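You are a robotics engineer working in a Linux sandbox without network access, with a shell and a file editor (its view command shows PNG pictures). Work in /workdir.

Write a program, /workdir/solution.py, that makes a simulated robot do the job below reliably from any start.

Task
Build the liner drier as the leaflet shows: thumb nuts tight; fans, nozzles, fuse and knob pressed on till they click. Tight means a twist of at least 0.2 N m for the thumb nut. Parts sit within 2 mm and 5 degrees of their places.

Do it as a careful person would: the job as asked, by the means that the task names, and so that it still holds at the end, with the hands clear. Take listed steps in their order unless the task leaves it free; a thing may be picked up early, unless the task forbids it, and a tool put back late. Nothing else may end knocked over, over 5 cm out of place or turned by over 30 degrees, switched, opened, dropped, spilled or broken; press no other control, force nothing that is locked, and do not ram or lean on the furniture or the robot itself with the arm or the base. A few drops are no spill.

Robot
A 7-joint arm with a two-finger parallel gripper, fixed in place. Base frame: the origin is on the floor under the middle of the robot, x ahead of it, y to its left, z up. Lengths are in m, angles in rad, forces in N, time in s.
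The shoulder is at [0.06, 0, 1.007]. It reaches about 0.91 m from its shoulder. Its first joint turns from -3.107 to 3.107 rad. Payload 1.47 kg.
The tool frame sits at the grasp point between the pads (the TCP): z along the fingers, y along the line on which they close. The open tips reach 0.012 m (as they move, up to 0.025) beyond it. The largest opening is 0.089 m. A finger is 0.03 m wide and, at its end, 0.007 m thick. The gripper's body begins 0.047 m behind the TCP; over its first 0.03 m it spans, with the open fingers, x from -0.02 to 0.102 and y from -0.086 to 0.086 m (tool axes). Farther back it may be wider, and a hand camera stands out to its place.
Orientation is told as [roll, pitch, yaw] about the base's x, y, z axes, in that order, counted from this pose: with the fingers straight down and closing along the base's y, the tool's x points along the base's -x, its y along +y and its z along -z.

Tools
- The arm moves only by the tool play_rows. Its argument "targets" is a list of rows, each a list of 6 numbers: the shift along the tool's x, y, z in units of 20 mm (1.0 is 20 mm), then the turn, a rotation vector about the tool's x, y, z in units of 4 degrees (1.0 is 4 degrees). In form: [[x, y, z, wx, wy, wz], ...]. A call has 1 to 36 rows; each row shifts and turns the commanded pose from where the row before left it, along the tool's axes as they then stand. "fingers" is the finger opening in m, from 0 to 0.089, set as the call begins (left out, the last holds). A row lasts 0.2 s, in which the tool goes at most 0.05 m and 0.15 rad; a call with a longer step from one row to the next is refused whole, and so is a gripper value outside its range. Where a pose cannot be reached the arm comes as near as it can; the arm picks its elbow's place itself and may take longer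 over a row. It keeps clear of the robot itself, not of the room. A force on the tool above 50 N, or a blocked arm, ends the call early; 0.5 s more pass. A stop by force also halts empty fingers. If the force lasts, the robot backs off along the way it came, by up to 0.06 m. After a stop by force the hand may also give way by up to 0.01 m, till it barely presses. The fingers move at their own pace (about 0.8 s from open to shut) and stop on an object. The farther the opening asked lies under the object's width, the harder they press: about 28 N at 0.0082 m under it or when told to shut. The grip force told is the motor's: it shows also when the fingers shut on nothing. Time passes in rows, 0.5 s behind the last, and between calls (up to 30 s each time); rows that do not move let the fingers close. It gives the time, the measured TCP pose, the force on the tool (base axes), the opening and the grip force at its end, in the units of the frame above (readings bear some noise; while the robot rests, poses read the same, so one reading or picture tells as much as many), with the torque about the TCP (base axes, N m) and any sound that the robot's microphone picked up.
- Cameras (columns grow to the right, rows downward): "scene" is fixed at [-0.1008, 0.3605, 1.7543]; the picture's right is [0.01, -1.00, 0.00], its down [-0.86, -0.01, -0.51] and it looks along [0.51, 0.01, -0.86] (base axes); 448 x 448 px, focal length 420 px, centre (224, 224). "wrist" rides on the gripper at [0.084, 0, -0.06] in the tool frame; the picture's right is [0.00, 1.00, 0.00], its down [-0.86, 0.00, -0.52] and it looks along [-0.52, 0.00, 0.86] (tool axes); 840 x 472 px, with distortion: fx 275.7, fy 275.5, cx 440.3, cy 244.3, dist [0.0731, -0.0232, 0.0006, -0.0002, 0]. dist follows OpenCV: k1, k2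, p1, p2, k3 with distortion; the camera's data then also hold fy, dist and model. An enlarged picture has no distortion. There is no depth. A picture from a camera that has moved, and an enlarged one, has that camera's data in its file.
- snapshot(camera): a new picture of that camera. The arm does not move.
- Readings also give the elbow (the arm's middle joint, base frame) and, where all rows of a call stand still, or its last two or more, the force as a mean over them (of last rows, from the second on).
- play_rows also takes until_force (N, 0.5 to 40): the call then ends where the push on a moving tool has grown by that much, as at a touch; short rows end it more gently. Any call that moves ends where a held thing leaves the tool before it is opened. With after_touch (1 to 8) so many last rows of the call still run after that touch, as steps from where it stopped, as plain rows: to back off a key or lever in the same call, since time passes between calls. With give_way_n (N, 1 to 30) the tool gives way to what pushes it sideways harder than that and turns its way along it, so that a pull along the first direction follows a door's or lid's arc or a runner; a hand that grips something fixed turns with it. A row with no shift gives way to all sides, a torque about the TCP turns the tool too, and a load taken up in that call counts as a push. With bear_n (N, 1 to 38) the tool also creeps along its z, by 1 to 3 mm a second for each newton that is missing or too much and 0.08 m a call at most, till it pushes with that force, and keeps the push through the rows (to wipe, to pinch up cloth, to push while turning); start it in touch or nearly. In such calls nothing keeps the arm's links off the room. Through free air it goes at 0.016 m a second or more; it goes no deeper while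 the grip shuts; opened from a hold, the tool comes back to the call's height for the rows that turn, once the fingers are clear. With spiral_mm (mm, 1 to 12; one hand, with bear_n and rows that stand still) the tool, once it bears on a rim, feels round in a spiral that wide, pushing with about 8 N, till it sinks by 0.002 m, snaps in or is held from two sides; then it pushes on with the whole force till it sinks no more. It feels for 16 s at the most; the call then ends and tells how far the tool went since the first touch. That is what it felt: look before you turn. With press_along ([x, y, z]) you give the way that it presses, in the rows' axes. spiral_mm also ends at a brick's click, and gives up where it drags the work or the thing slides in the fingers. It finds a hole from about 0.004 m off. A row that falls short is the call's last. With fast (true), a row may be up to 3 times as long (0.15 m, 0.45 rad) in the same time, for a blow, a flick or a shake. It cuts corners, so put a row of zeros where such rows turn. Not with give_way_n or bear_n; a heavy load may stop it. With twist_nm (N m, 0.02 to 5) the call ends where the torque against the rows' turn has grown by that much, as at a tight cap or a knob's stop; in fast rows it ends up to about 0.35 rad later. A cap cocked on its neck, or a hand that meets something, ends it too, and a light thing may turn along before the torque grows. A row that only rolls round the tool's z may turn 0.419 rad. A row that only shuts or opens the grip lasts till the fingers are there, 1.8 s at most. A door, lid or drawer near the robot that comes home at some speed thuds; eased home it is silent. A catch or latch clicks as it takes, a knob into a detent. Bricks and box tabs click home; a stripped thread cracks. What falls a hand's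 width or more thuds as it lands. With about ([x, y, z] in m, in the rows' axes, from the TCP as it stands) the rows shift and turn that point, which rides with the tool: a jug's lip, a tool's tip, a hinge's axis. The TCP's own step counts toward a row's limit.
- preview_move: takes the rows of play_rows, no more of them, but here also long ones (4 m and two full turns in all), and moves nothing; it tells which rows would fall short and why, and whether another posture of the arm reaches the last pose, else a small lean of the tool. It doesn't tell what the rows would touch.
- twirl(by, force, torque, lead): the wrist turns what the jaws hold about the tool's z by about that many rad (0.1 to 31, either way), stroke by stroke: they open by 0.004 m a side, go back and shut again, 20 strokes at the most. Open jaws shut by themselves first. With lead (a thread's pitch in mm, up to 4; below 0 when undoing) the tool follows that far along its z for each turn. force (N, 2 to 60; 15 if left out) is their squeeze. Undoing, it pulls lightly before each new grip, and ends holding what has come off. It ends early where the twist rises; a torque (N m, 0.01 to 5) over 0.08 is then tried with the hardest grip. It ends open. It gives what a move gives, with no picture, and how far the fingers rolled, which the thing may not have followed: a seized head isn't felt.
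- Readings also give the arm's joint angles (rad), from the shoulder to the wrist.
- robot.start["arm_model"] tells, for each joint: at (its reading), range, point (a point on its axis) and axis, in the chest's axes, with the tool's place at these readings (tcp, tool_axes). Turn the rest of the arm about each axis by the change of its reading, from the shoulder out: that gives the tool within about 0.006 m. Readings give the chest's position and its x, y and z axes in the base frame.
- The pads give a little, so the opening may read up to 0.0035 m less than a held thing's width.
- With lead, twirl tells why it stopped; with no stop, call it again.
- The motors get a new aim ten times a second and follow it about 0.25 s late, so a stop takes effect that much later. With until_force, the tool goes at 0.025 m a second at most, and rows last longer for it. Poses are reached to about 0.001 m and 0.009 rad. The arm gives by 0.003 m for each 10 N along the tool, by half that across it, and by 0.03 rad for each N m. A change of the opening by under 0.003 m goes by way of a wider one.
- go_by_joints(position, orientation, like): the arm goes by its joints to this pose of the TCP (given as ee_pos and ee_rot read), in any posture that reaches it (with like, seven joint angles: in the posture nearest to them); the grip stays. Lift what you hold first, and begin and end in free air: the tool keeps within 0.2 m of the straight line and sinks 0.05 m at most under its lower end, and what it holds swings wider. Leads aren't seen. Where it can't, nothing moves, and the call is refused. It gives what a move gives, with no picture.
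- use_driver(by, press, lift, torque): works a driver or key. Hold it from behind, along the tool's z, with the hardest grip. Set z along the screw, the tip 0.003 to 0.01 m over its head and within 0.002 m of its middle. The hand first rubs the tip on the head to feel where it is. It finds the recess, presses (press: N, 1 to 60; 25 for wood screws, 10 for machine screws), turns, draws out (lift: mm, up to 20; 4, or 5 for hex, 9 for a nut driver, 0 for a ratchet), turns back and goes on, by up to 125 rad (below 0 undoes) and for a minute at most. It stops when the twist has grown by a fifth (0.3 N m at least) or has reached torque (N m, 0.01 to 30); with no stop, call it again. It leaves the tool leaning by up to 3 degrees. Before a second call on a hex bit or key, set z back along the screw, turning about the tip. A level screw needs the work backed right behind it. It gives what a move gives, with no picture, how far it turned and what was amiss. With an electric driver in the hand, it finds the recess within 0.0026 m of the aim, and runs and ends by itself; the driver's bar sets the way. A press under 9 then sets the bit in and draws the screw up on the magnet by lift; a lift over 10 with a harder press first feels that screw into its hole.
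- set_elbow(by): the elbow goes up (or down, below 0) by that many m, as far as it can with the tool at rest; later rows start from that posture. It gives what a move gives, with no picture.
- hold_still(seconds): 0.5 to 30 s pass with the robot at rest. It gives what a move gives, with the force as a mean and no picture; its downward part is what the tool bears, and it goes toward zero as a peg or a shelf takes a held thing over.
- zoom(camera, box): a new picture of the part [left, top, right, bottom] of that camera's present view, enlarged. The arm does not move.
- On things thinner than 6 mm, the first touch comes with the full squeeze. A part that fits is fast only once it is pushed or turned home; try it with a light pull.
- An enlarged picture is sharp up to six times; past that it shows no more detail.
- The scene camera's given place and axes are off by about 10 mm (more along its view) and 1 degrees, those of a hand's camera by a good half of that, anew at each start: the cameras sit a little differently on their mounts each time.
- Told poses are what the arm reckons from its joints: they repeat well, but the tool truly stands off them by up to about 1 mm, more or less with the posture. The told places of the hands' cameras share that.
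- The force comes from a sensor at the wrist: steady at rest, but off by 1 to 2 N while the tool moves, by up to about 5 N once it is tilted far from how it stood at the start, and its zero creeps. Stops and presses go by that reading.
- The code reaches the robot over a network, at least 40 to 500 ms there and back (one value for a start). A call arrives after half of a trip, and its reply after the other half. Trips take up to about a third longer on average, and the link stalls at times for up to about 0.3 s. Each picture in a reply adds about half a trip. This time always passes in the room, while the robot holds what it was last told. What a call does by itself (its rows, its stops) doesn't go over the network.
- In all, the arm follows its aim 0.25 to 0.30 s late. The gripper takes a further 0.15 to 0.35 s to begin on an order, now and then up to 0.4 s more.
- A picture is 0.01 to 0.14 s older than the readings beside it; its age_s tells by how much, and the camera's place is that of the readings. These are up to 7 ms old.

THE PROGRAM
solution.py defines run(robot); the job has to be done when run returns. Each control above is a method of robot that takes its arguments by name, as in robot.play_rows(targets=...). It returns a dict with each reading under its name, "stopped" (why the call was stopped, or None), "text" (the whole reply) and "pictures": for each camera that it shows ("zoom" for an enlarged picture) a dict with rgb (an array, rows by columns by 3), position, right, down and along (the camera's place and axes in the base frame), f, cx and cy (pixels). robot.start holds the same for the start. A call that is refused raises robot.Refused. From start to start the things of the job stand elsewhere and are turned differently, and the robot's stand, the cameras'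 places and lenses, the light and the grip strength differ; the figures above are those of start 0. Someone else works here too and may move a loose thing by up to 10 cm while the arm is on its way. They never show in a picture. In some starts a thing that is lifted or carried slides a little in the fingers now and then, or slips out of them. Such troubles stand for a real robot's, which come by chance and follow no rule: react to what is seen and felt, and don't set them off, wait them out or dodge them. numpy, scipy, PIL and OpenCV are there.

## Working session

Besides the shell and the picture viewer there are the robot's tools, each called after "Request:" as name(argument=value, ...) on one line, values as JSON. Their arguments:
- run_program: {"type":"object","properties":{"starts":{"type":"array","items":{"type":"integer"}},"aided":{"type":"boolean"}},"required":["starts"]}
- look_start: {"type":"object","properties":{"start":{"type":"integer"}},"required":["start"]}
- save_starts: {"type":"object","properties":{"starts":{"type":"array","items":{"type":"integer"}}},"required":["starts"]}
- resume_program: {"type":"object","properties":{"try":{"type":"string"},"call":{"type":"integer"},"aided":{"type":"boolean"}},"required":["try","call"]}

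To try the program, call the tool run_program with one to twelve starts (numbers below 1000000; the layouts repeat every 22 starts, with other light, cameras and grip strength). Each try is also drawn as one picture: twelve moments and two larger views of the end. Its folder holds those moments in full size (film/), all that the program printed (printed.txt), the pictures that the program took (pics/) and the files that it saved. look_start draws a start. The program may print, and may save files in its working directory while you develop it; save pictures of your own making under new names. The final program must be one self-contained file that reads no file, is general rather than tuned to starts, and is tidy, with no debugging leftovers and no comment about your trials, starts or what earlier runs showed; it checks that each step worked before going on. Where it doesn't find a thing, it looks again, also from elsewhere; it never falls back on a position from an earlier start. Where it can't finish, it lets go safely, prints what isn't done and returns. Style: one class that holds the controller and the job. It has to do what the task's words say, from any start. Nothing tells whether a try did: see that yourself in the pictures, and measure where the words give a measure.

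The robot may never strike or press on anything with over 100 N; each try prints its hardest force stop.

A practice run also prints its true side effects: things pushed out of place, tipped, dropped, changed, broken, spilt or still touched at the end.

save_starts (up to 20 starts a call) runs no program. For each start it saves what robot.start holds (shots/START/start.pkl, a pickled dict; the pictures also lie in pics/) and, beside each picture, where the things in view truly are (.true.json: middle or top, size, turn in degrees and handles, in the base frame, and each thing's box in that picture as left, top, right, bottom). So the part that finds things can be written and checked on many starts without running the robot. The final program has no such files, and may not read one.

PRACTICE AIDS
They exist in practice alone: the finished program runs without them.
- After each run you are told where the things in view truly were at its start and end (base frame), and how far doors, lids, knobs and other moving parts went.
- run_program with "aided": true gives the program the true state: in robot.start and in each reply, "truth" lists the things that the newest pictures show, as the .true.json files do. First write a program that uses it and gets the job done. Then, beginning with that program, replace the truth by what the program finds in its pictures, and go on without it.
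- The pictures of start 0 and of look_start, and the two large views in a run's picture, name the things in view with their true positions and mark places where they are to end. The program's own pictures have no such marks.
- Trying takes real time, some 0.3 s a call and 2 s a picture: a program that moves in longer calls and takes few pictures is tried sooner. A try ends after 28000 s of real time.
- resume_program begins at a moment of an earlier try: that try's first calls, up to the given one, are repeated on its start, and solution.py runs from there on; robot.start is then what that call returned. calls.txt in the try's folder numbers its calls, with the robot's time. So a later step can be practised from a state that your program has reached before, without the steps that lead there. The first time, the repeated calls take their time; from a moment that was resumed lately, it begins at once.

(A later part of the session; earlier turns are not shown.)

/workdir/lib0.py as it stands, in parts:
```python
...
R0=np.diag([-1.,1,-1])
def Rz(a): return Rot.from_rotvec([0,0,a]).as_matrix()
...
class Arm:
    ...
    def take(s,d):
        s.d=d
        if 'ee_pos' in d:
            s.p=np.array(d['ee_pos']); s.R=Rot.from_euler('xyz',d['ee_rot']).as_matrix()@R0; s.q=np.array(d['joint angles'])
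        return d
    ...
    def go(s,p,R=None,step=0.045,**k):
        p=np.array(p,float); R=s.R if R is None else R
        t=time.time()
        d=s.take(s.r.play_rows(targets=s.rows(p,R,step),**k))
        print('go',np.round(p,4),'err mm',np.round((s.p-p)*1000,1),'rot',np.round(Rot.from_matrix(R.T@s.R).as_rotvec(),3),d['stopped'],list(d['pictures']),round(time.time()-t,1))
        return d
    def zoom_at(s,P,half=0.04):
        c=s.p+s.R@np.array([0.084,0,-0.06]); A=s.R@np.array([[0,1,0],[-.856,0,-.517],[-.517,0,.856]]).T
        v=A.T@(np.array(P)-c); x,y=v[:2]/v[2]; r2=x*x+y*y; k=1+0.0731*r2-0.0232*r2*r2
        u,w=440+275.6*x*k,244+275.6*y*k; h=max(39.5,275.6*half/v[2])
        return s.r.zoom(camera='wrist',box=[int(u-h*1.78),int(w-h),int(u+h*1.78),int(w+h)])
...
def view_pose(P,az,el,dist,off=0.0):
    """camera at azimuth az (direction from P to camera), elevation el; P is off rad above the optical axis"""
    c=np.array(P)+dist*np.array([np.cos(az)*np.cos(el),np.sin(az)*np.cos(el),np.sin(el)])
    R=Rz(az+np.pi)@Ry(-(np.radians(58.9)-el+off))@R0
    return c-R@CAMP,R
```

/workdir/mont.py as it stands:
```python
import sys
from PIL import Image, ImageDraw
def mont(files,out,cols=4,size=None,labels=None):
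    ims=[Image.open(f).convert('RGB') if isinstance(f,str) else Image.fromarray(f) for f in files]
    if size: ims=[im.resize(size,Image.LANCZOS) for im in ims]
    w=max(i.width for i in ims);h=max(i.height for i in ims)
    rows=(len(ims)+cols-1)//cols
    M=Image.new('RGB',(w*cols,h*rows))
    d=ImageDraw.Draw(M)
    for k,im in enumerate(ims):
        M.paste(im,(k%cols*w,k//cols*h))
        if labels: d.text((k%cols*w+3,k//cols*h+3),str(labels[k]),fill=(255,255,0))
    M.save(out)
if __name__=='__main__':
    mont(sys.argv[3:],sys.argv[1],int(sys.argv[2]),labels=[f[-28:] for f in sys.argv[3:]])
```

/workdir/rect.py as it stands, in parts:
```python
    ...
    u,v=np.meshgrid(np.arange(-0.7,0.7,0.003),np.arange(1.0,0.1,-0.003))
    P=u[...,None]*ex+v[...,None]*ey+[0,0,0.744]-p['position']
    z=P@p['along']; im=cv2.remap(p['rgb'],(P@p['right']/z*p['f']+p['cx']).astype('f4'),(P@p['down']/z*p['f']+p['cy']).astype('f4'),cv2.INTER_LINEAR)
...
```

View /workdir/v/a.png

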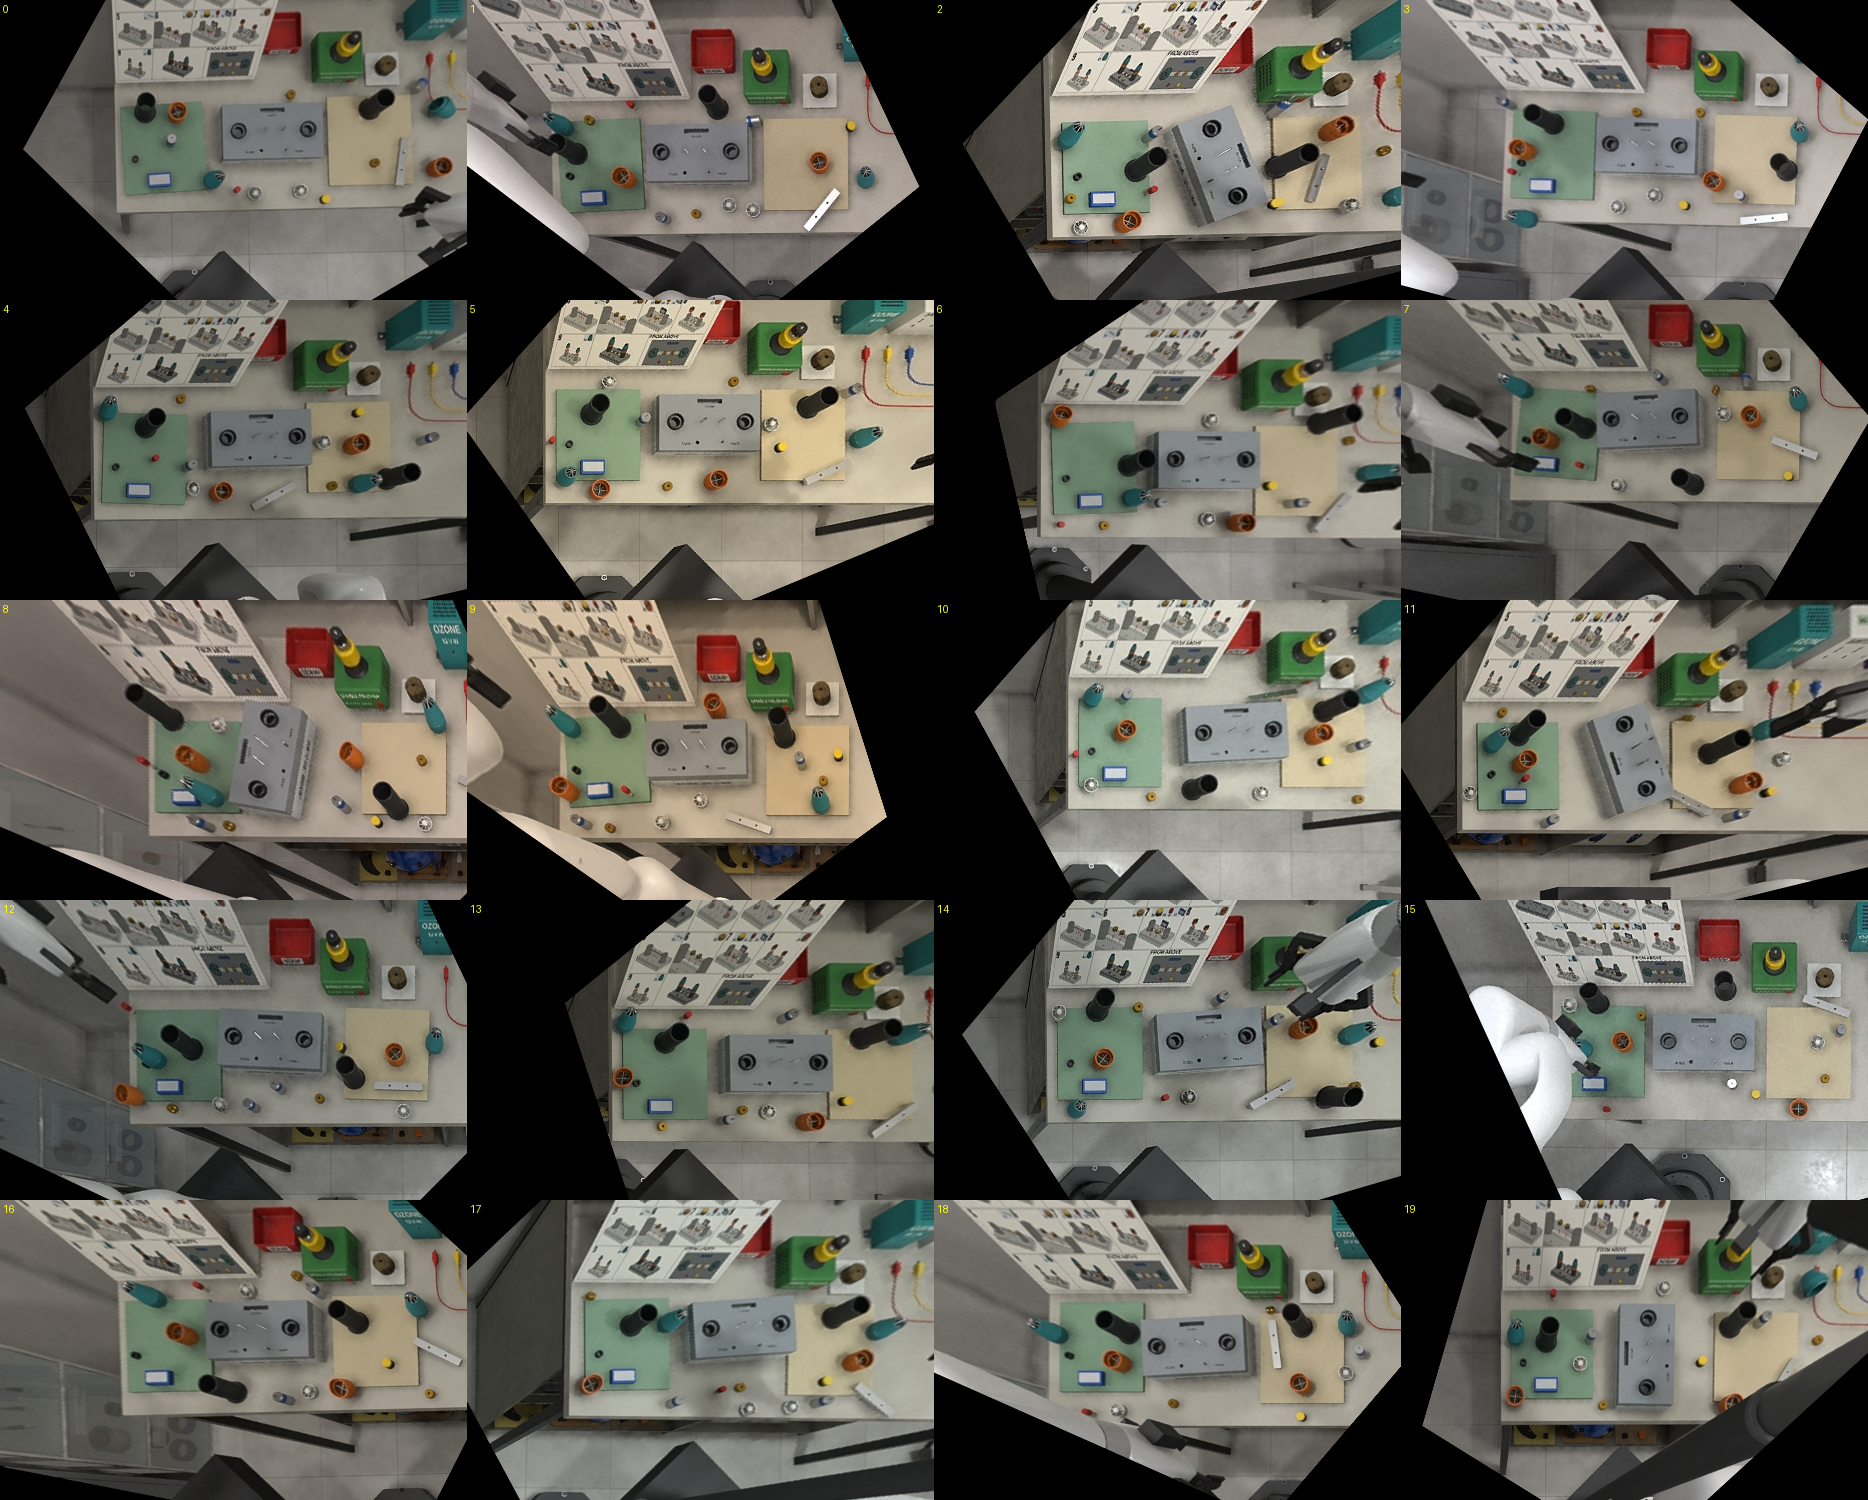

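```bash
cd /workdir
cat > solution.py <<'E'
import sys,os,pickle
sys.path.insert(0,'/workdir')
from lib0 import *
def run(robot):
    a=Arm(robot)
    B=np.array([0.364,0.378,0.78]); az0=np.arctan2(B[1],B[0]-0.06)
    seen={}
    def note(d):
        for t in d.get('truth',[]): seen[(t['name'],tuple(t['centre']))]=t
    for daz,el,dist in ((2.4,65,.24),(1.6,65,.24),(0.8,70,.24),(0,85,.24),(-0.8,70,.24),(-1.6,65,.24),(-2.4,65,.24),(-2.4,40,.26),(-1.6,45,.26),(-1.6,89,.24),(0,75,.18),(1.6,89,.24),(1.6,45,.26),(2.4,40,.26)):
        p,R=view_pose(B,az0+daz,np.radians(el),dist,0.25)
        a.go(p,R); print(a.q)
        note(a.zoom_at(B,0.095))
    a.go([0.35,0.2,1.05],Rz(1.8+np.pi)@R0)
    for w in (0.089,0.054,0.028,0.0):
        d=a.take(robot.play_rows(targets=[[0]*6]*5,fingers=w)); print(d['grip_width'],d['grasp_force'])
        robot.snapshot(camera='wrist')
        robot.zoom(camera='wrist',box=[270,240,610,432])
    for box in ([150,35,300,185],[260,140,380,260],[330,150,448,290],[300,0,448,150]):
        note(robot.zoom(camera='scene',box=box))
    for t in seen.values(): print(t)
E
```

```text
(no output)
```

Request:
run_program(starts=[9], aided=true)

```text
start 9: the program ran to its end; ended at 45 s after 45 calls; force stops 0; side effects: none; picture: runs/006_start9/film.png
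truly, at the start (base frame, m): liner drier base middle [0.364, 0.378, 0.775], turned -44.0 degrees; fan motor middle [-0.03, 0.491, 0.765], turned 10.0 degrees; air duct middle [0.251, 0.623, 0.781], turned -15.0 degrees; heater barrel middle [0.007, 0.584, 0.766], turned -57.0 degrees; fan motor middle [0.558, 0.149, 0.773], turned -74.0 degrees; air duct middle [0.581, 0.247, 0.781], turned 40.0 degrees; heater barrel middle [0.494, 0.45, 0.758], turned -163.0 degrees; clamp bar middle [0.324, 0.144, 0.744], turned -64.0 degrees; air filter middle [0.073, 0.525, 0.754], turned -41.0 degrees; fan middle [0.269, 0.295, 0.748], turned 156.0 degrees; nozzle middle [0.144, 0.717, 0.782], turned -19.0 degrees; thumb nut middle [0.014, 0.432, 0.746], turned -90.0 degrees; fan middle [0.14, 0.329, 0.748], turned 56.0 degrees; nozzle middle [0.515, 0.023, 0.782], turned 7.0 degrees; thumb nut middle [0.57, 0.069, 0.754], turned 39.0 degrees; timer knob middle [0.653, 0.091, 0.756], turned 123.0 degrees
truly, at the end (base frame, m): liner drier base middle [0.364, 0.378, 0.775], turned -44.0 degrees; air duct middle [0.251, 0.623, 0.781], turned -15.0 degrees; fan motor middle [0.558, 0.149, 0.773], turned -74.0 degrees; air duct middle [0.581, 0.247, 0.781], turned 40.0 degrees; heater barrel middle [0.494, 0.45, 0.758], turned -163.0 degrees; clamp bar middle [0.324, 0.144, 0.744], turned -64.0 degrees; fan middle [0.269, 0.295, 0.748], turned 156.0 degrees; fan middle [0.14, 0.329, 0.748], turned 56.0 degrees; nozzle middle [0.515, 0.023, 0.782], turned 7.0 degrees; thumb nut middle [0.57, 0.069, 0.754], turned 39.0 degrees; timer knob middle [0.653, 0.091, 0.756], turned 123.0 degrees; fuse carrier middle [0.133, 0.452, 0.763], turned -135.0 degrees; beige parts board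 middle [0.562, 0.131, 0.744], turned -45.0 degrees; spindle thumb nut middle [0.658, 0.375, 0.849], turned -45.0 degrees; clamp flange middle [0.658, 0.375, 0.837], turned -45.0 degrees; new pad middle [0.658, 0.375, 0.82], turned -45.0 degrees
96]
go [0.2691 0.3635 0.943 ] err mm [-0.2 -0.8  0. ] rot [ 0.002  0.002 -0.003] None [] 1.4
[ 1.735 -0.323 -0.456  2.512 -0.915  0.881 -1.421]
go [0.35 0.2  1.05] err mm [ 0.3  0.4 -0.1] rot [ 0.005 -0.002  0.002] None [] 2.4
0.0887 0.1
0.0539 0.0
0.0279 0.1
0.0 22.4
{'name': 'liner drier base', 'centre': [0.364, 0.378, 0.775], 'size': [0.29, 0.16, 0.071], 'yaw': -44.0, 'tilt': 0, 'foot_top_z': [0.74, 0.811]}
{'name': 'fan motor', 'centre': [-0.03, 0.491, 0.765], 'size': [0.028, 0.028, 0.05], 'yaw': 10.0, 'tilt': 0, 'foot_top_z': [0.74, 0.79]}
{'name': 'air duct', 'centre': [0.251, 0.623, 0.781], 'size': [0.066, 0.066, 0.066], 'yaw': -15.0, 'tilt': 0, 'foot_top_z': [0.748, 0.814]}
{'name': 'heater barrel', 'centre': [0.007, 0.584, 0.766], 'size': [0.054, 0.054, 0.036], 'yaw': -57.0, 'tilt': 0, 'foot_top_z': [0.748, 0.784]}
{'name': 'fan motor', 'centre': [0.558, 0.149, 0.773], 'size': [0.028, 0.028, 0.05], 'yaw': -74.0, 'tilt': 0, 'foot_top_z': [0.748, 0.798]}
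{'name': 'air duct', 'centre': [0.581, 0.247, 0.781], 'size': [0.066, 0.066, 0.066], 'yaw': 40.0, 'tilt': 0, 'foot_top_z': [0.748, 0.814]}
{'name': 'heater barrel', 'centre': [0.494, 0.45, 0.758], 'size': [0.054, 0.054, 0.036], 'yaw': -163.0, 'tilt': 0, 'foot_top_z': [0.74, 0.776]}
{'name': 'clamp bar', 'centre': [0.324, 0.144, 0.744], 'size': [0.143, 0.022, 0.009], 'yaw': -64.0, 'tilt': 0, 'foot_top_z': [0.74, 0.749]}
{'name': 'air filter', 'centre': [0.073, 0.525, 0.754], 'size': [0.07, 0.012, 0.042], 'yaw': -41.0, 'tilt': 90, 'foot_top_z': [0.748, 0.76]}
{'name': 'fan', 'centre': [0.269, 0.295, 0.748], 'size': [0.042, 0.042, 0.016], 'yaw': 156.0, 'tilt': 0, 'foot_top_z': [0.74, 0.756]}
{'name': 'nozzle', 'centre': [0.144, 0.717, 0.782], 'size': [0.054, 0.054, 0.069], 'yaw': -19.0, 'tilt': 0, 'foot_top_z': [0.748, 0.817]}
{'name': 'thumb nut', 'centre': [0.014, 0.432, 0.746], 'size': [0.027, 0.027, 0.012], 'yaw': -90.0, 'tilt': 0, 'foot_top_z': [0.74, 0.752]}
{'name': 'fan', 'centre': [0.14, 0.329, 0.748], 'size': [0.042, 0.042, 0.016], 'yaw': 56.0, 'tilt': 0, 'foot_top_z': [0.74, 0.756]}
{'name': 'nozzle', 'centre': [0.515, 0.023, 0.782], 'size': [0.054, 0.054, 0.069], 'yaw': 7.0, 'tilt': 0, 'foot_top_z': [0.748, 0.817]}
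{'name': 'thumb nut', 'centre': [0.57, 0.069, 0.754], 'size': [0.027, 0.027, 0.012], 'yaw': 39.0, 'tilt': 0, 'foot_top_z': [0.748, 0.76]}
{'name': 'timer knob', 'centre': [0.653, 0.091, 0.756], 'size': [0.027, 0.027, 0.017], 'yaw': 123.0, 'tilt': 0, 'foot_top_z': [0.748, 0.765]}
```

```bash
cd /workdir; grep -A1 '^go' runs/006_start9/printed.txt | grep '^\[' ; python3 - <<'E'
from mont import *
import glob
fs=sorted(glob.glob('runs/006_start9/pics/*zoom.png'))
mont([fs[i] for i in (0,2,3,7,9,13)],'v/a.png',2,labels=[fs[i][-12:] for i in (0,2,3,7,9,13)])
w=sorted(glob.glob('runs/006_start9/pics/*wrist.png'))
mont([w[1],fs[14],fs[15],fs[16],w[4],fs[17]],'v/b.png',2)
E
```

```text
[ 1.161 -0.023 -0.209  2.143 -0.133  0.927 -2.265]
[ 1.15   0.066 -0.182  2.021 -0.152  1.061 -1.457]
[ 1.107  0.087 -0.211  1.983 -0.023  1.112 -0.785]
[ 1.159 -0.23  -0.255  2.41  -0.094  0.75   0.075]
[ 1.096  0.094 -0.222  1.972  0.072  1.126  0.747]
[ 1.059  0.072 -0.253  2.011  0.18   1.075  1.426]
[ 1.066 -0.024 -0.223  2.149  0.122  0.92   2.276]
[ 1.103 -0.351 -0.538  2.557  0.546  0.663  1.676]
[ 1.103  0.244 -0.648  1.864  0.618  1.351  0.942]
[ 1.635  0.171 -0.532  1.948 -0.208  1.121  1.916]
[ 1.408  0.014 -0.518  2.269  0.017  0.831 -0.017]
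[ 1.26   0.18  -0.637  1.941  0.401  1.169 -2.047]
[ 1.667  0.208 -0.436  1.892 -0.403  1.241 -1.096]
[ 1.735 -0.323 -0.456  2.512 -0.915  0.881 -1.421]
```

View /workdir/v/a.png

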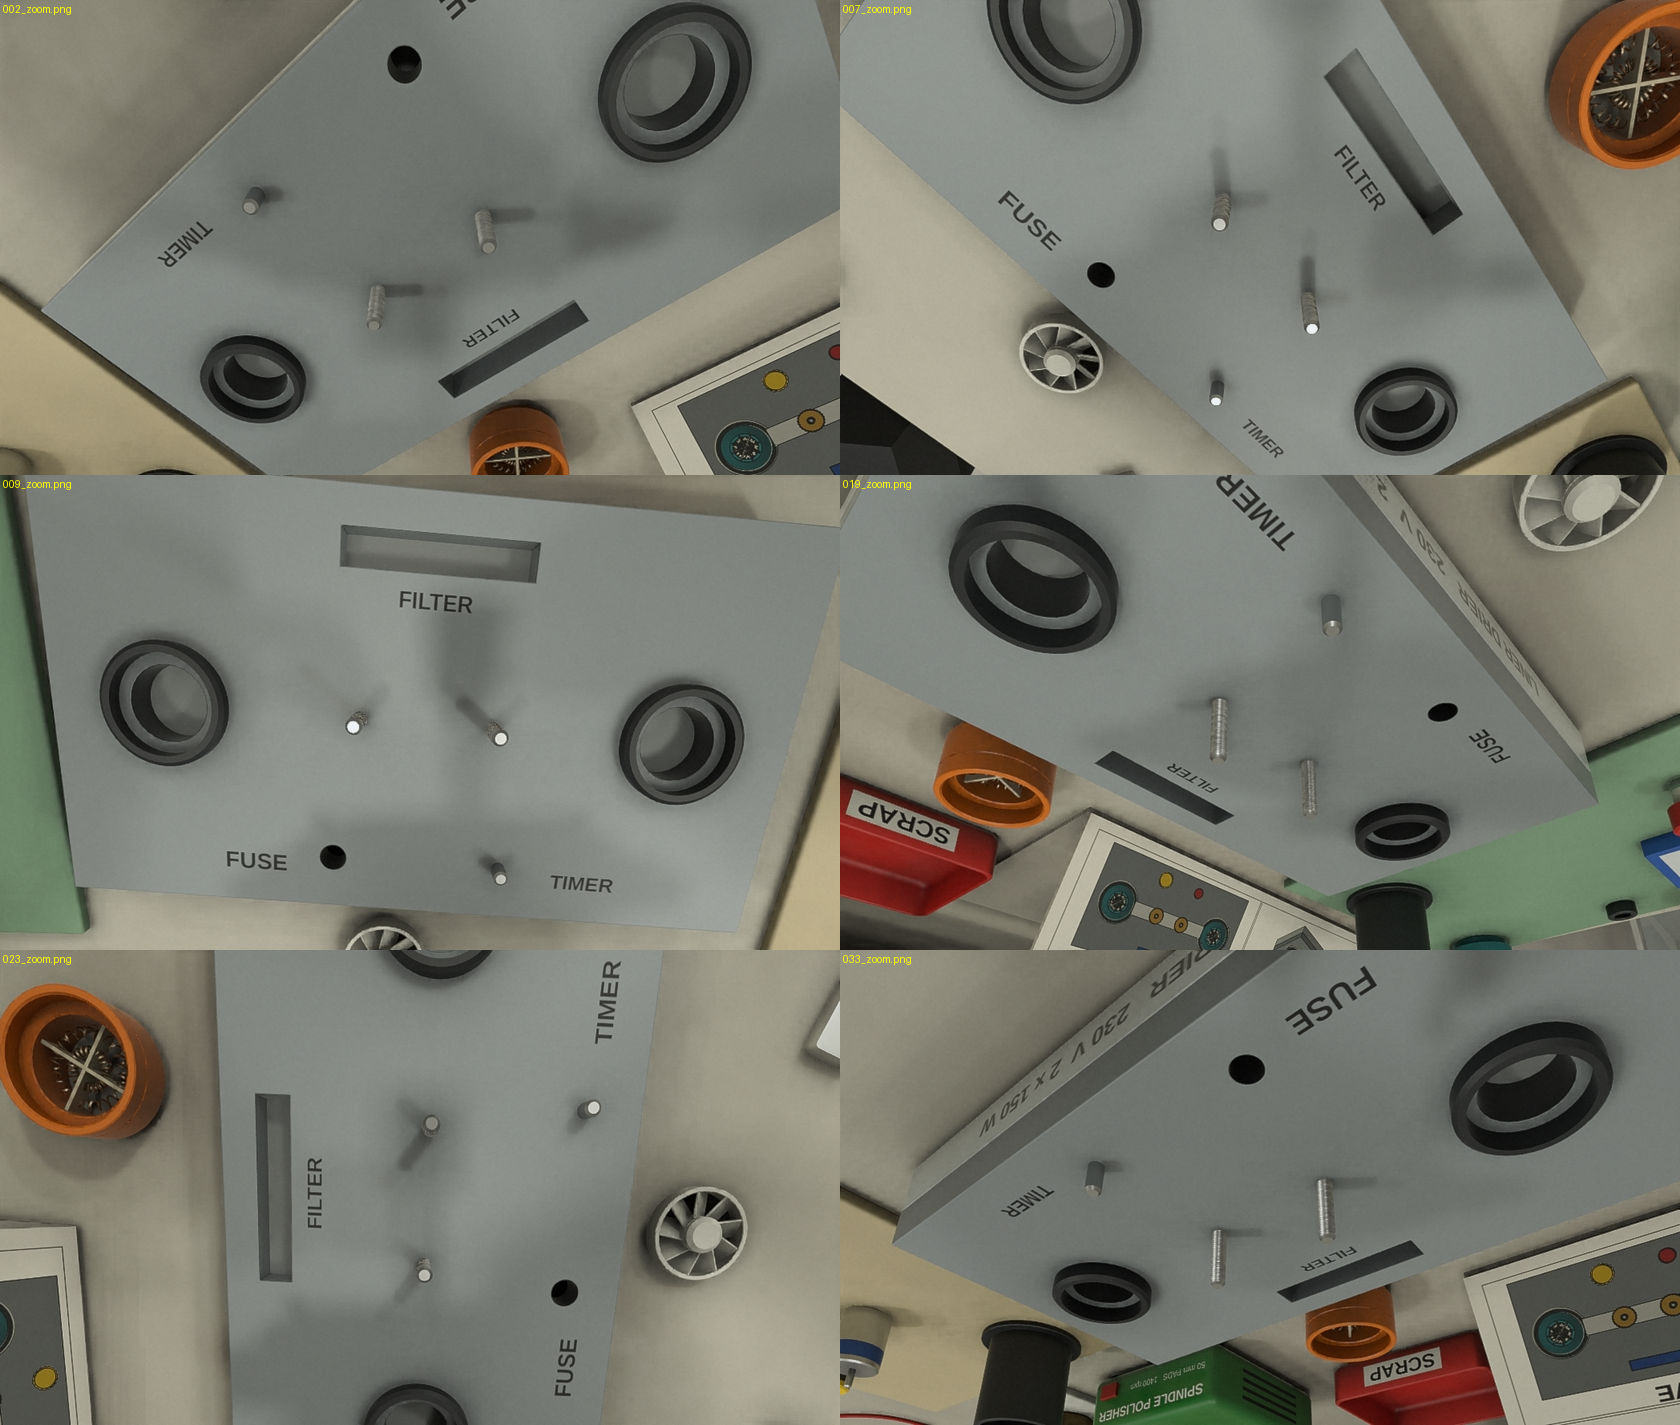

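View /workdir/v/b.png

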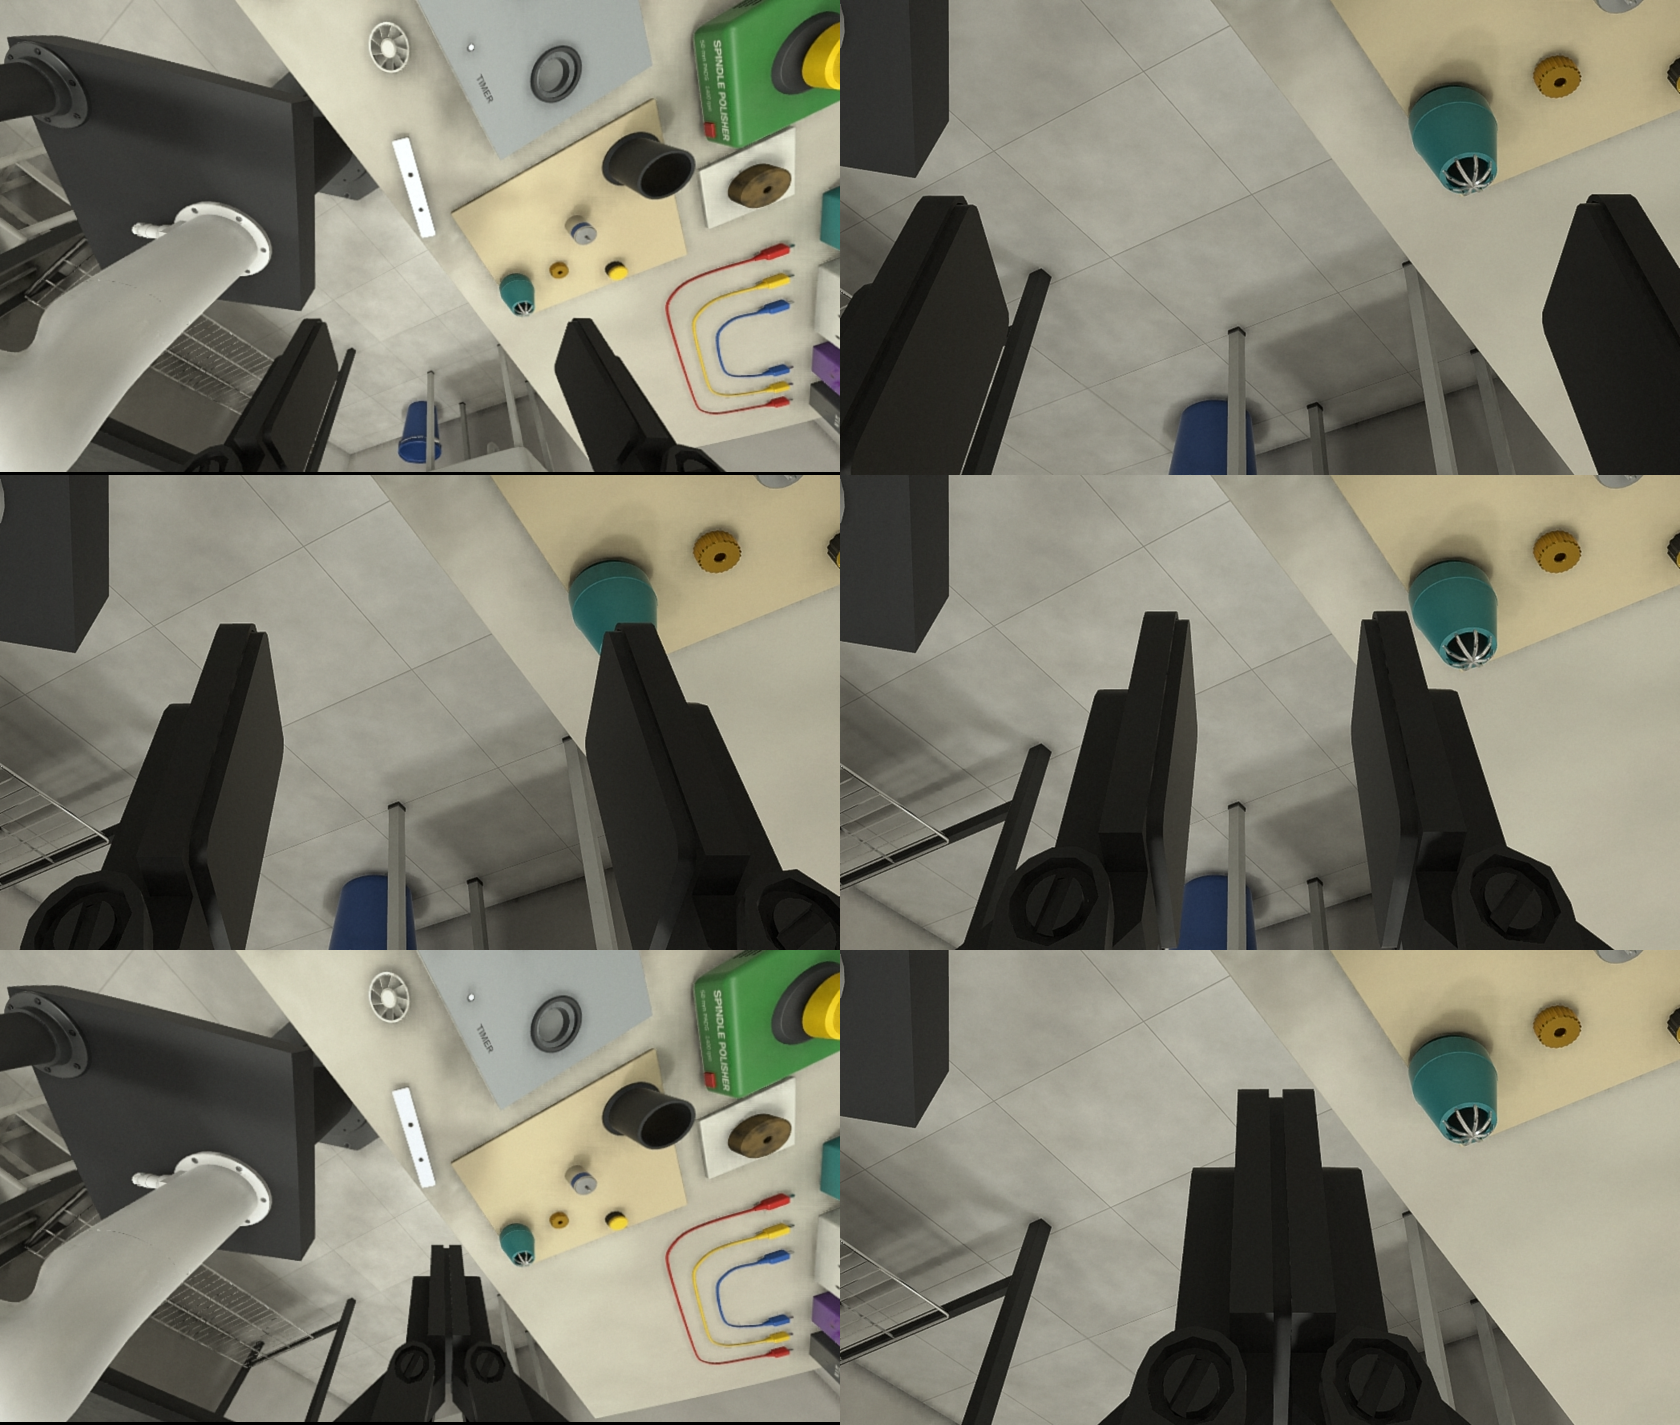

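```bash
mkdir -p /workdir/src; cd /workdir; cat > src/a_geo.py <<'E'
"""Builds the liner drier as its leaflet shows.

Every part is known by its shape. The program finds the parts by fitting these shapes to the edges in
the hand camera's pictures, plans each grip against a height map of the bench, measures the part again
in the fingers, sets it in its place by feel and checks it there before it goes on.
"""
from types import SimpleNamespace as Record

import cv2
import numpy as np
from scipy import ndimage
from scipy.optimize import least_squares
from scipy.spatial.transform import Rotation

MM = 1e-3
X, Y, Z = np.eye(3)
inv, norm, rad = np.linalg.inv, np.linalg.norm, np.radians


# ---------------------------------------------------------------- poses (4 x 4 matrices)

def unit(v):
    return v / np.maximum(norm(v, axis=-1, keepdims=True), 1e-12)


def turn(vector):
    return Rotation.from_rotvec(vector).as_matrix()


def turn_of(matrix):
    return Rotation.from_matrix(matrix[:3, :3]).as_rotvec()


def heading(angle):
    return np.stack([np.cos(angle), np.sin(angle), np.zeros_like(angle)], axis=-1)


def pose(origin=(0, 0, 0), axes=np.eye(3)):
    matrix = np.eye(4)
    matrix[:3, :3], matrix[:3, 3] = axes, origin
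    return matrix


def carry(matrix, points):
    return points @ matrix[:3, :3].T + matrix[:3, 3]


def shifted(matrix, by):
    return pose(by) @ matrix


def nudged(matrix, step):
    """The pose shifted by step[:3] and turned about its own origin by step[3:6], in base axes."""
    return pose(matrix[:3, 3] + step[:3], turn(step[3:6]) @ matrix[:3, :3])


def swing(start, end):
    """The shortest turn that takes one direction to another."""
    axis = np.cross(start, end)
    if norm(axis) < 1e-9:
        axis = np.cross(start, X if abs(start[0]) < 0.9 else Y)
    return turn(unit(axis) * angle_between(start, end))


def angle_between(a, b):
    return np.arccos(np.clip(np.sum(unit(a) * unit(b), axis=-1), -1, 1))


def wrap(angle):
    return (angle + np.pi) % (2 * np.pi) - np.pi


# ---------------------------------------------------------------- shapes (given in mm, kept in m)
# A shape is a set of solids with the edges that a camera may see on them. An edge sample is a row of
# nine numbers: its place, its direction, and the way out of the solid.

def line(start, end, out=Z, spacing=3.0):
    start, end = np.array(start, float), np.array(end, float)
    count = int(np.clip(norm(end - start) / spacing, 3, 40))
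    places = start + np.outer((np.arange(count) + 0.5) / count, end - start)
    return np.hstack([places * MM, np.tile(np.r_[unit(end - start), unit(np.array(out, float))], (count, 1))])


def circle(radius, centre, out=(0, 1)):
    count = int(np.clip(3 * radius, 16, 48))
    spoke = heading(np.arange(count) * 2 * np.pi / count + radius)
    return np.hstack([(spoke * radius + centre) * MM, np.cross(Z, spoke), unit(spoke * out[0] + Z * out[1])])


def rectangle(x, y, z, out=Z):
    corners = [(x[0], y[0], z), (x[1], y[0], z), (x[1], y[1], z), (x[0], y[1], z)]
    return np.vstack([line(corners[i - 1], corners[i], out) for i in range(4)])


def turned(profile, at=(0, 0, 0)):
    """A turned solid from its outline of (radius, height) corners: up the outside, down the inside."""
    profile = np.array(profile, float)
    along = unit(np.roll(profile, -1, axis=0) - profile)
    normals = np.c_[along[:, 1], -along[:, 0]]
    edges = [circle(r, np.add(at, Z * z), normals[i] + normals[i - 1]) for i, (r, z) in enumerate(profile) if r > 0]
    reach = profile[:, 0].max()
    return Record(profile=profile * MM, normals=normals, at=np.array(at) * MM, edges=np.vstack(edges),
                  low=np.add(at, [-reach, -reach, profile[:, 1].min()]) * MM,
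                  high=np.add(at, [reach, reach, profile[:, 1].max()]) * MM)


def block(x, y, z):
    limits, edges = np.array([sorted(x), sorted(y), sorted(z)], float), []
    for axis in range(3):
        for a, b in ((0, 0), (0, 1), (1, 0), (1, 1)):
            sides = np.roll([0, a, b], axis)
            start, out = limits[[0, 1, 2], sides], np.roll([0, 2 * a - 1, 2 * b - 1], axis)
            edges.append(line(start, start + np.eye(3)[axis] * np.ptp(limits[axis]), out))
    return Record(profile=None, edges=np.vstack(edges), low=limits[:, 0] * MM, high=limits[:, 1] * MM)


def shape(*solids, marks=()):
    low, high = np.min([s.low for s in solids], axis=0), np.max([s.high for s in solids], axis=0)
    return Record(solids=solids, edges=np.vstack([s.edges for s in solids] + list(marks)), low=low, high=high,
                  middle=(low + high) / 2, radius=norm(high - low) / 2)


def outline(solid, eye):
    """Edge samples along the two lines where a turned solid's sides curve out of the eye's sight."""
    rows, eye = [np.empty((0, 9))], eye - solid.at
    for start, end, (nr, nz) in zip(solid.profile, np.roll(solid.profile, -1, axis=0), solid.normals):
        length = norm(end - start)
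        cosine = (nr * start[0] - nz * (eye[2] - start[1])) / max(nr * np.hypot(*eye[:2]), 1e-9)
        if nr > 0.1 and length > 2.5 * MM and abs(cosine) < 1:
            count = int(max(3, length / (2 * MM)))
            r, z = (start + np.outer((np.arange(count) + 0.5) / count, end - start)).T
            for side in (-1, 1):
                spoke = heading(np.arctan2(eye[1], eye[0]) + side * np.arccos(cosine))
                fixed = np.tile(np.r_[nr * Z - nz * spoke, nr * spoke + nz * Z], (count, 1))
                rows.append(np.hstack([np.outer(r, spoke) + np.outer(z, Z) + solid.at, fixed]))
    return np.vstack(rows)


def blocked(solid, points, eye):
    """Tells for each point whether the solid lies between it and the eye."""
    rays = eye - points + 1e-12
    near, far = (solid.low - points) / rays, (solid.high - points) / rays
    hit = np.maximum(np.minimum(near, far).max(axis=1), 0) < np.minimum(np.maximum(near, far).min(axis=1), 1)
    if solid.profile is None or not hit.any():
        return hit
    (px, py, pz), (dx, dy, dz) = (points[hit] - solid.at).T[:, :, None], rays[hit].T[:, :, None]
    (r0, z0), (r1, z1) = solid.profile.T, np.roll(solid.profile, -1, axis=0).T
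    flat = np.abs(z1 - z0) < 1e-6
    t = (z0 - pz) / dz
    radius = np.hypot(px + t * dx, py + t * dy)
    crossed = flat & (t > 0) & (t < 1) & ((radius - r0) * (radius - r1) < 0)
    slope = (r1 - r0) / np.where(flat, 1, z1 - z0)
    r, dr = r0 + slope * (pz - z0), slope * dz
    a, b, c = dx * dx + dy * dy - dr * dr, px * dx + py * dy - r * dr, px * px + py * py - r * r
    square = b * b - a * c
    for side in (-1, 1):
        t = (side * np.sqrt(np.maximum(square, 0)) - b) / np.where(a == 0, 1e-15, a)
        crossed |= ~flat & (square > 0) & (t > 0) & (t < 1) & ((pz + t * dz - z0) * (pz + t * dz - z1) < 0)
    hit[hit] = crossed.any(axis=1)
    return hit


def hidden(points, eye, bodies):
    """Tells for each point whether one of the (shape, pose) bodies hides it from the eye."""
    result = np.zeros(len(points), bool)
    for form, place in bodies:
        back = inv(place)
        local_points, local_eye = carry(back, points), carry(back, eye)
        for solid in form.solids:
            result |= blocked(solid, local_points, local_eye)
    return result


E
cat > src/c_fit.py <<'E'
# ---------------------------------------------------------------- pictures and shape fitting

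def make_view(picture, screens=()):
    """A picture without distortion, its camera's pose, and the bodies (the fingers) that stand before it."""
    axes = Rotation.from_matrix(np.column_stack([picture["right"], picture["down"], picture["along"]])).as_matrix()
    camera = pose(picture["position"], axes)
    return Record(rgb=np.asarray(picture["rgb"], np.uint8), told=camera, camera=camera, f=picture["f"],
                  centre=np.array([picture["cx"], picture["cy"]]) - 0.5, screens=list(screens), layers={})


def project(view, points):
    """The pixels and depths of points."""
    local = (points - view.camera[:3, 3]) @ view.camera[:3, :3]
    depth = np.maximum(local[..., 2], 1e-3)
    return local[..., :2] / depth[..., None] * view.f + view.centre, depth


def inside(view, pixels, margin=3):
    return np.all((pixels > margin) & (pixels < np.array(view.rgb.shape[1::-1]) - 1 - margin), axis=-1)


def rays_of(view, pixels):
    flat = (np.asarray(pixels, float) - view.centre) / view.f
    return unit(np.concatenate([flat, np.ones_like(flat[..., :1])], axis=-1) @ view.camera[:3, :3].T)


def on_plane(view, pixels, height):
    rays, eye = rays_of(view, pixels), view.camera[:3, 3]
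    return eye + rays * (height - eye[2]) / np.minimum(rays[..., 2:], -1e-3)


def sample(image, pixels):
    """The image's values at pixels (rows by columns by 2)."""
    return cv2.remap(image, pixels.astype(np.float32), None, cv2.INTER_LINEAR, borderMode=cv2.BORDER_CONSTANT)


def gradients(view, stride):
    """The picture's structure tensor (xx, xy, yy) for a search in steps of so many pixels."""
    if stride not in view.layers:
        image = cv2.GaussianBlur(np.log(view.rgb.astype(np.float32) + 25), (0, 0), 0.8 * stride)
        gx, gy = (cv2.Sobel(image, cv2.CV_32F, i, 1 - i, scale=stride / 8) for i in (1, 0))
        view.layers[stride] = np.dstack([(gx * gx).sum(2), (gx * gy).sum(2), (gy * gy).sum(2)])
    return view.layers[stride]


def edge_strength(tensor, nx, ny):
    """How much of an edge with this normal there is: the contrast across it less that along it."""
    xx, xy, yy = tensor[..., 0], tensor[..., 1], tensor[..., 2]
    across = np.maximum(xx * nx * nx + 2 * xy * nx * ny + yy * ny * ny, 0)
    return np.sqrt(across) - 1.5 * np.sqrt(np.maximum(xx + yy - across, 0))


def visible_edges(form, place, view, screens=()):
    """The shape's edge samples (in its own frame) that the view should show."""
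    eye = view.camera[:3, 3]
    local_eye = carry(inv(place), eye)
    edges = np.vstack([form.edges] + [outline(s, local_eye) for s in form.solids if s.profile is not None])
    edges = edges[inside(view, project(view, carry(place, edges[:, :3]))[0])]
    lifted = carry(place, edges[:, :3] + 0.15 * MM * edges[:, 6:])
    return edges[~hidden(lifted, eye, [(form, place), *view.screens, *screens])]


def edges_in_view(view, place, edges):
    """The edge samples' places, pixels, normals in the picture and m per pixel."""
    points = carry(place, edges[:, :3])
    pixels, depth = project(view, points)
    ahead = unit(project(view, points + 0.1 * MM * edges[:, 3:6] @ place[:3, :3].T)[0] - pixels)
    return points, pixels, ahead[:, ::-1] * [-1, 1], depth / view.f


def match_edges(view, place, edges, spread):
    """Looks across each edge sample, about spread (m) far, for the picture's edge. Gives the samples' places,
    how far off their edges are (m), the direction of that, and how much each match counts (0 to 1)."""
    points, pixels, normals, scale = edges_in_view(view, place, edges)
    width = np.maximum(spread / scale, 0.7)
    stride = int(2 ** np.clip(np.floor(np.log2(np.median(width) / 3)), 0, 3))
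    reach = int(min(np.ceil(2.5 * np.median(width) / stride) + 2, 30))
    steps = np.arange(-reach, reach + 1) * stride
    tensor = sample(gradients(view, stride), pixels[:, None] + steps[:, None] * normals[:, None])
    strength = np.maximum(edge_strength(tensor, normals[:, :1], normals[:, 1:]), 0)
    before, here, after = strength[:, :-2], strength[:, 1:-1], strength[:, 2:]
    offsets = steps[1:-1] + stride * 0.5 * (after - before) / np.maximum(2 * here - before - after, 1e-9)
    peak = (here > before) & (here >= after)
    offsets = np.where(peak, offsets, 0)
    worth = peak * here ** 2 / (here ** 2 + 0.025 ** 2) * np.exp(-0.5 * (offsets / width[:, None]) ** 2)
    best = np.arange(len(points)), worth.argmax(axis=1)
    slant = np.sum(normals * (pixels - view.centre), axis=1) / view.f
    across = np.c_[normals, -slant] @ view.camera[:3, :3].T
    return points, offsets[best] * scale, across, worth[best]


def fit(form, place, views, spreads=(2, 1, 0.5, 0.25), hold=(0.02,) * 3 + (1,) * 3, screens=(), anchor=None):
    """Moves the shape till its edges lie on those in the views. The spreads (mm) narrow the search stage by
    stage; hold tells how far (m and rad, base axes) the pose is expected to lie from anchor, or from its start.
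    Gives the pose, the share of the edges that were found, and their count."""
    anchor, stiffness = place if anchor is None else anchor, 1 / np.square(hold)
    found = shown = 0
    for spread in spreads:
        seen = [(view, visible_edges(form, place, view, screens)) for view in views]
        seen = [(view, edges) for view, edges in seen if len(edges) > 5]
        for _ in range(4):
            drift = np.r_[place[:3, 3] - anchor[:3, 3], turn_of(place @ inv(anchor))]
            matrix, vector, found, shown = np.diag(stiffness), -stiffness * drift, 0, 0
            for view, edges in seen:
                points, offsets, across, worth = match_edges(view, place, edges, spread * MM)
                rows = np.c_[across, np.cross(points - place[:3, 3], across)]
                weighted = rows.T * worth / (2 * spread * MM) ** 2
                matrix, vector = matrix + weighted @ rows, vector + weighted @ offsets
                found, shown = found + worth.sum(), shown + len(worth)
            place = nudged(place, np.linalg.solve(matrix, vector))
    return Record(pose=place, share=found / max(shown, 1), found=found)


E
cat > dev.py <<'E'
import glob,json,sys,os,pickle,time
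from PIL import Image
_src=sorted(glob.glob('/workdir/src/*.py'))
for _f in _src: exec(compile(open(_f).read(),_f,'exec'),globals())
from mont import mont
np.set_printoptions(precision=4,suppress=True,linewidth=170)
def load_pic(f):
    d=json.load(open(f.replace('.png','.json'))); d['rgb']=np.array(Image.open(f).convert('RGB')); return d
def load(f): return make_view(load_pic(f))
def draw(view,bodies,spread=0.25,img=None,up=1,screens=()):
    im=view.rgb.copy() if img is None else img
    if up!=1: im=cv2.resize(im,None,fx=up,fy=up,interpolation=cv2.INTER_CUBIC)
    for form,place in bodies:
        e=visible_edges(form,place,view,screens)
        if len(e)<1: continue
        pts,off,ac,w=match_edges(view,place,e,spread*MM)
        px=(project(view,pts)[0]+.5)*up-.5
        for p,k in zip(px,w): cv2.circle(im,(int(p[0]*16),int(p[1]*16)),16,(0,255,0) if k>.4 else (255,0,255),-1,cv2.LINE_AA,4)
    return im
def crop(view,im,P,half,size=400,up=1):
    px,d=project(view,np.array(P)); h=half*view.f/d*up; px=px*up
    M=np.array([[size/2/h,0,size/2-px[0]*size/2/h],[0,size/2/h,size/2-px[1]*size/2/h]])
    return cv2.warpAffine(im,M,(size,size),flags=cv2.INTER_CUBIC)
E
cat > t1.py <<'E'
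from dev import *
fs=sorted(glob.glob('runs/006_start9/pics/*zoom.png'))
V=[load(f) for f in fs[:14]]
B=pose([0.364,0.378,0.78],turn(Z*rad(-44)))
ims=[]
for i in (3,10):
    u,v=np.meshgrid(np.arange(-160,160,.25),np.arange(90,-90,-.25))
    P=carry(B,np.dstack([u,v,0*u])*MM)
    im=sample(V[i].rgb,project(V[i],P)[0])
    for k in range(-160,161,10):
        cv2.line(im,((k+160)*4,0),((k+160)*4,720),(255,255,0) if k%50==0 else (90,90,160),1)
        if abs(k)<=90: cv2.line(im,(0,(90-k)*4),(1280,(90-k)*4),(255,255,0) if k%50==0 else (90,90,160),1)
    ims.append(im)
mont(ims[:1],'v/a.png',1)
E
python3 t1.py
```

```text
(no output)
```

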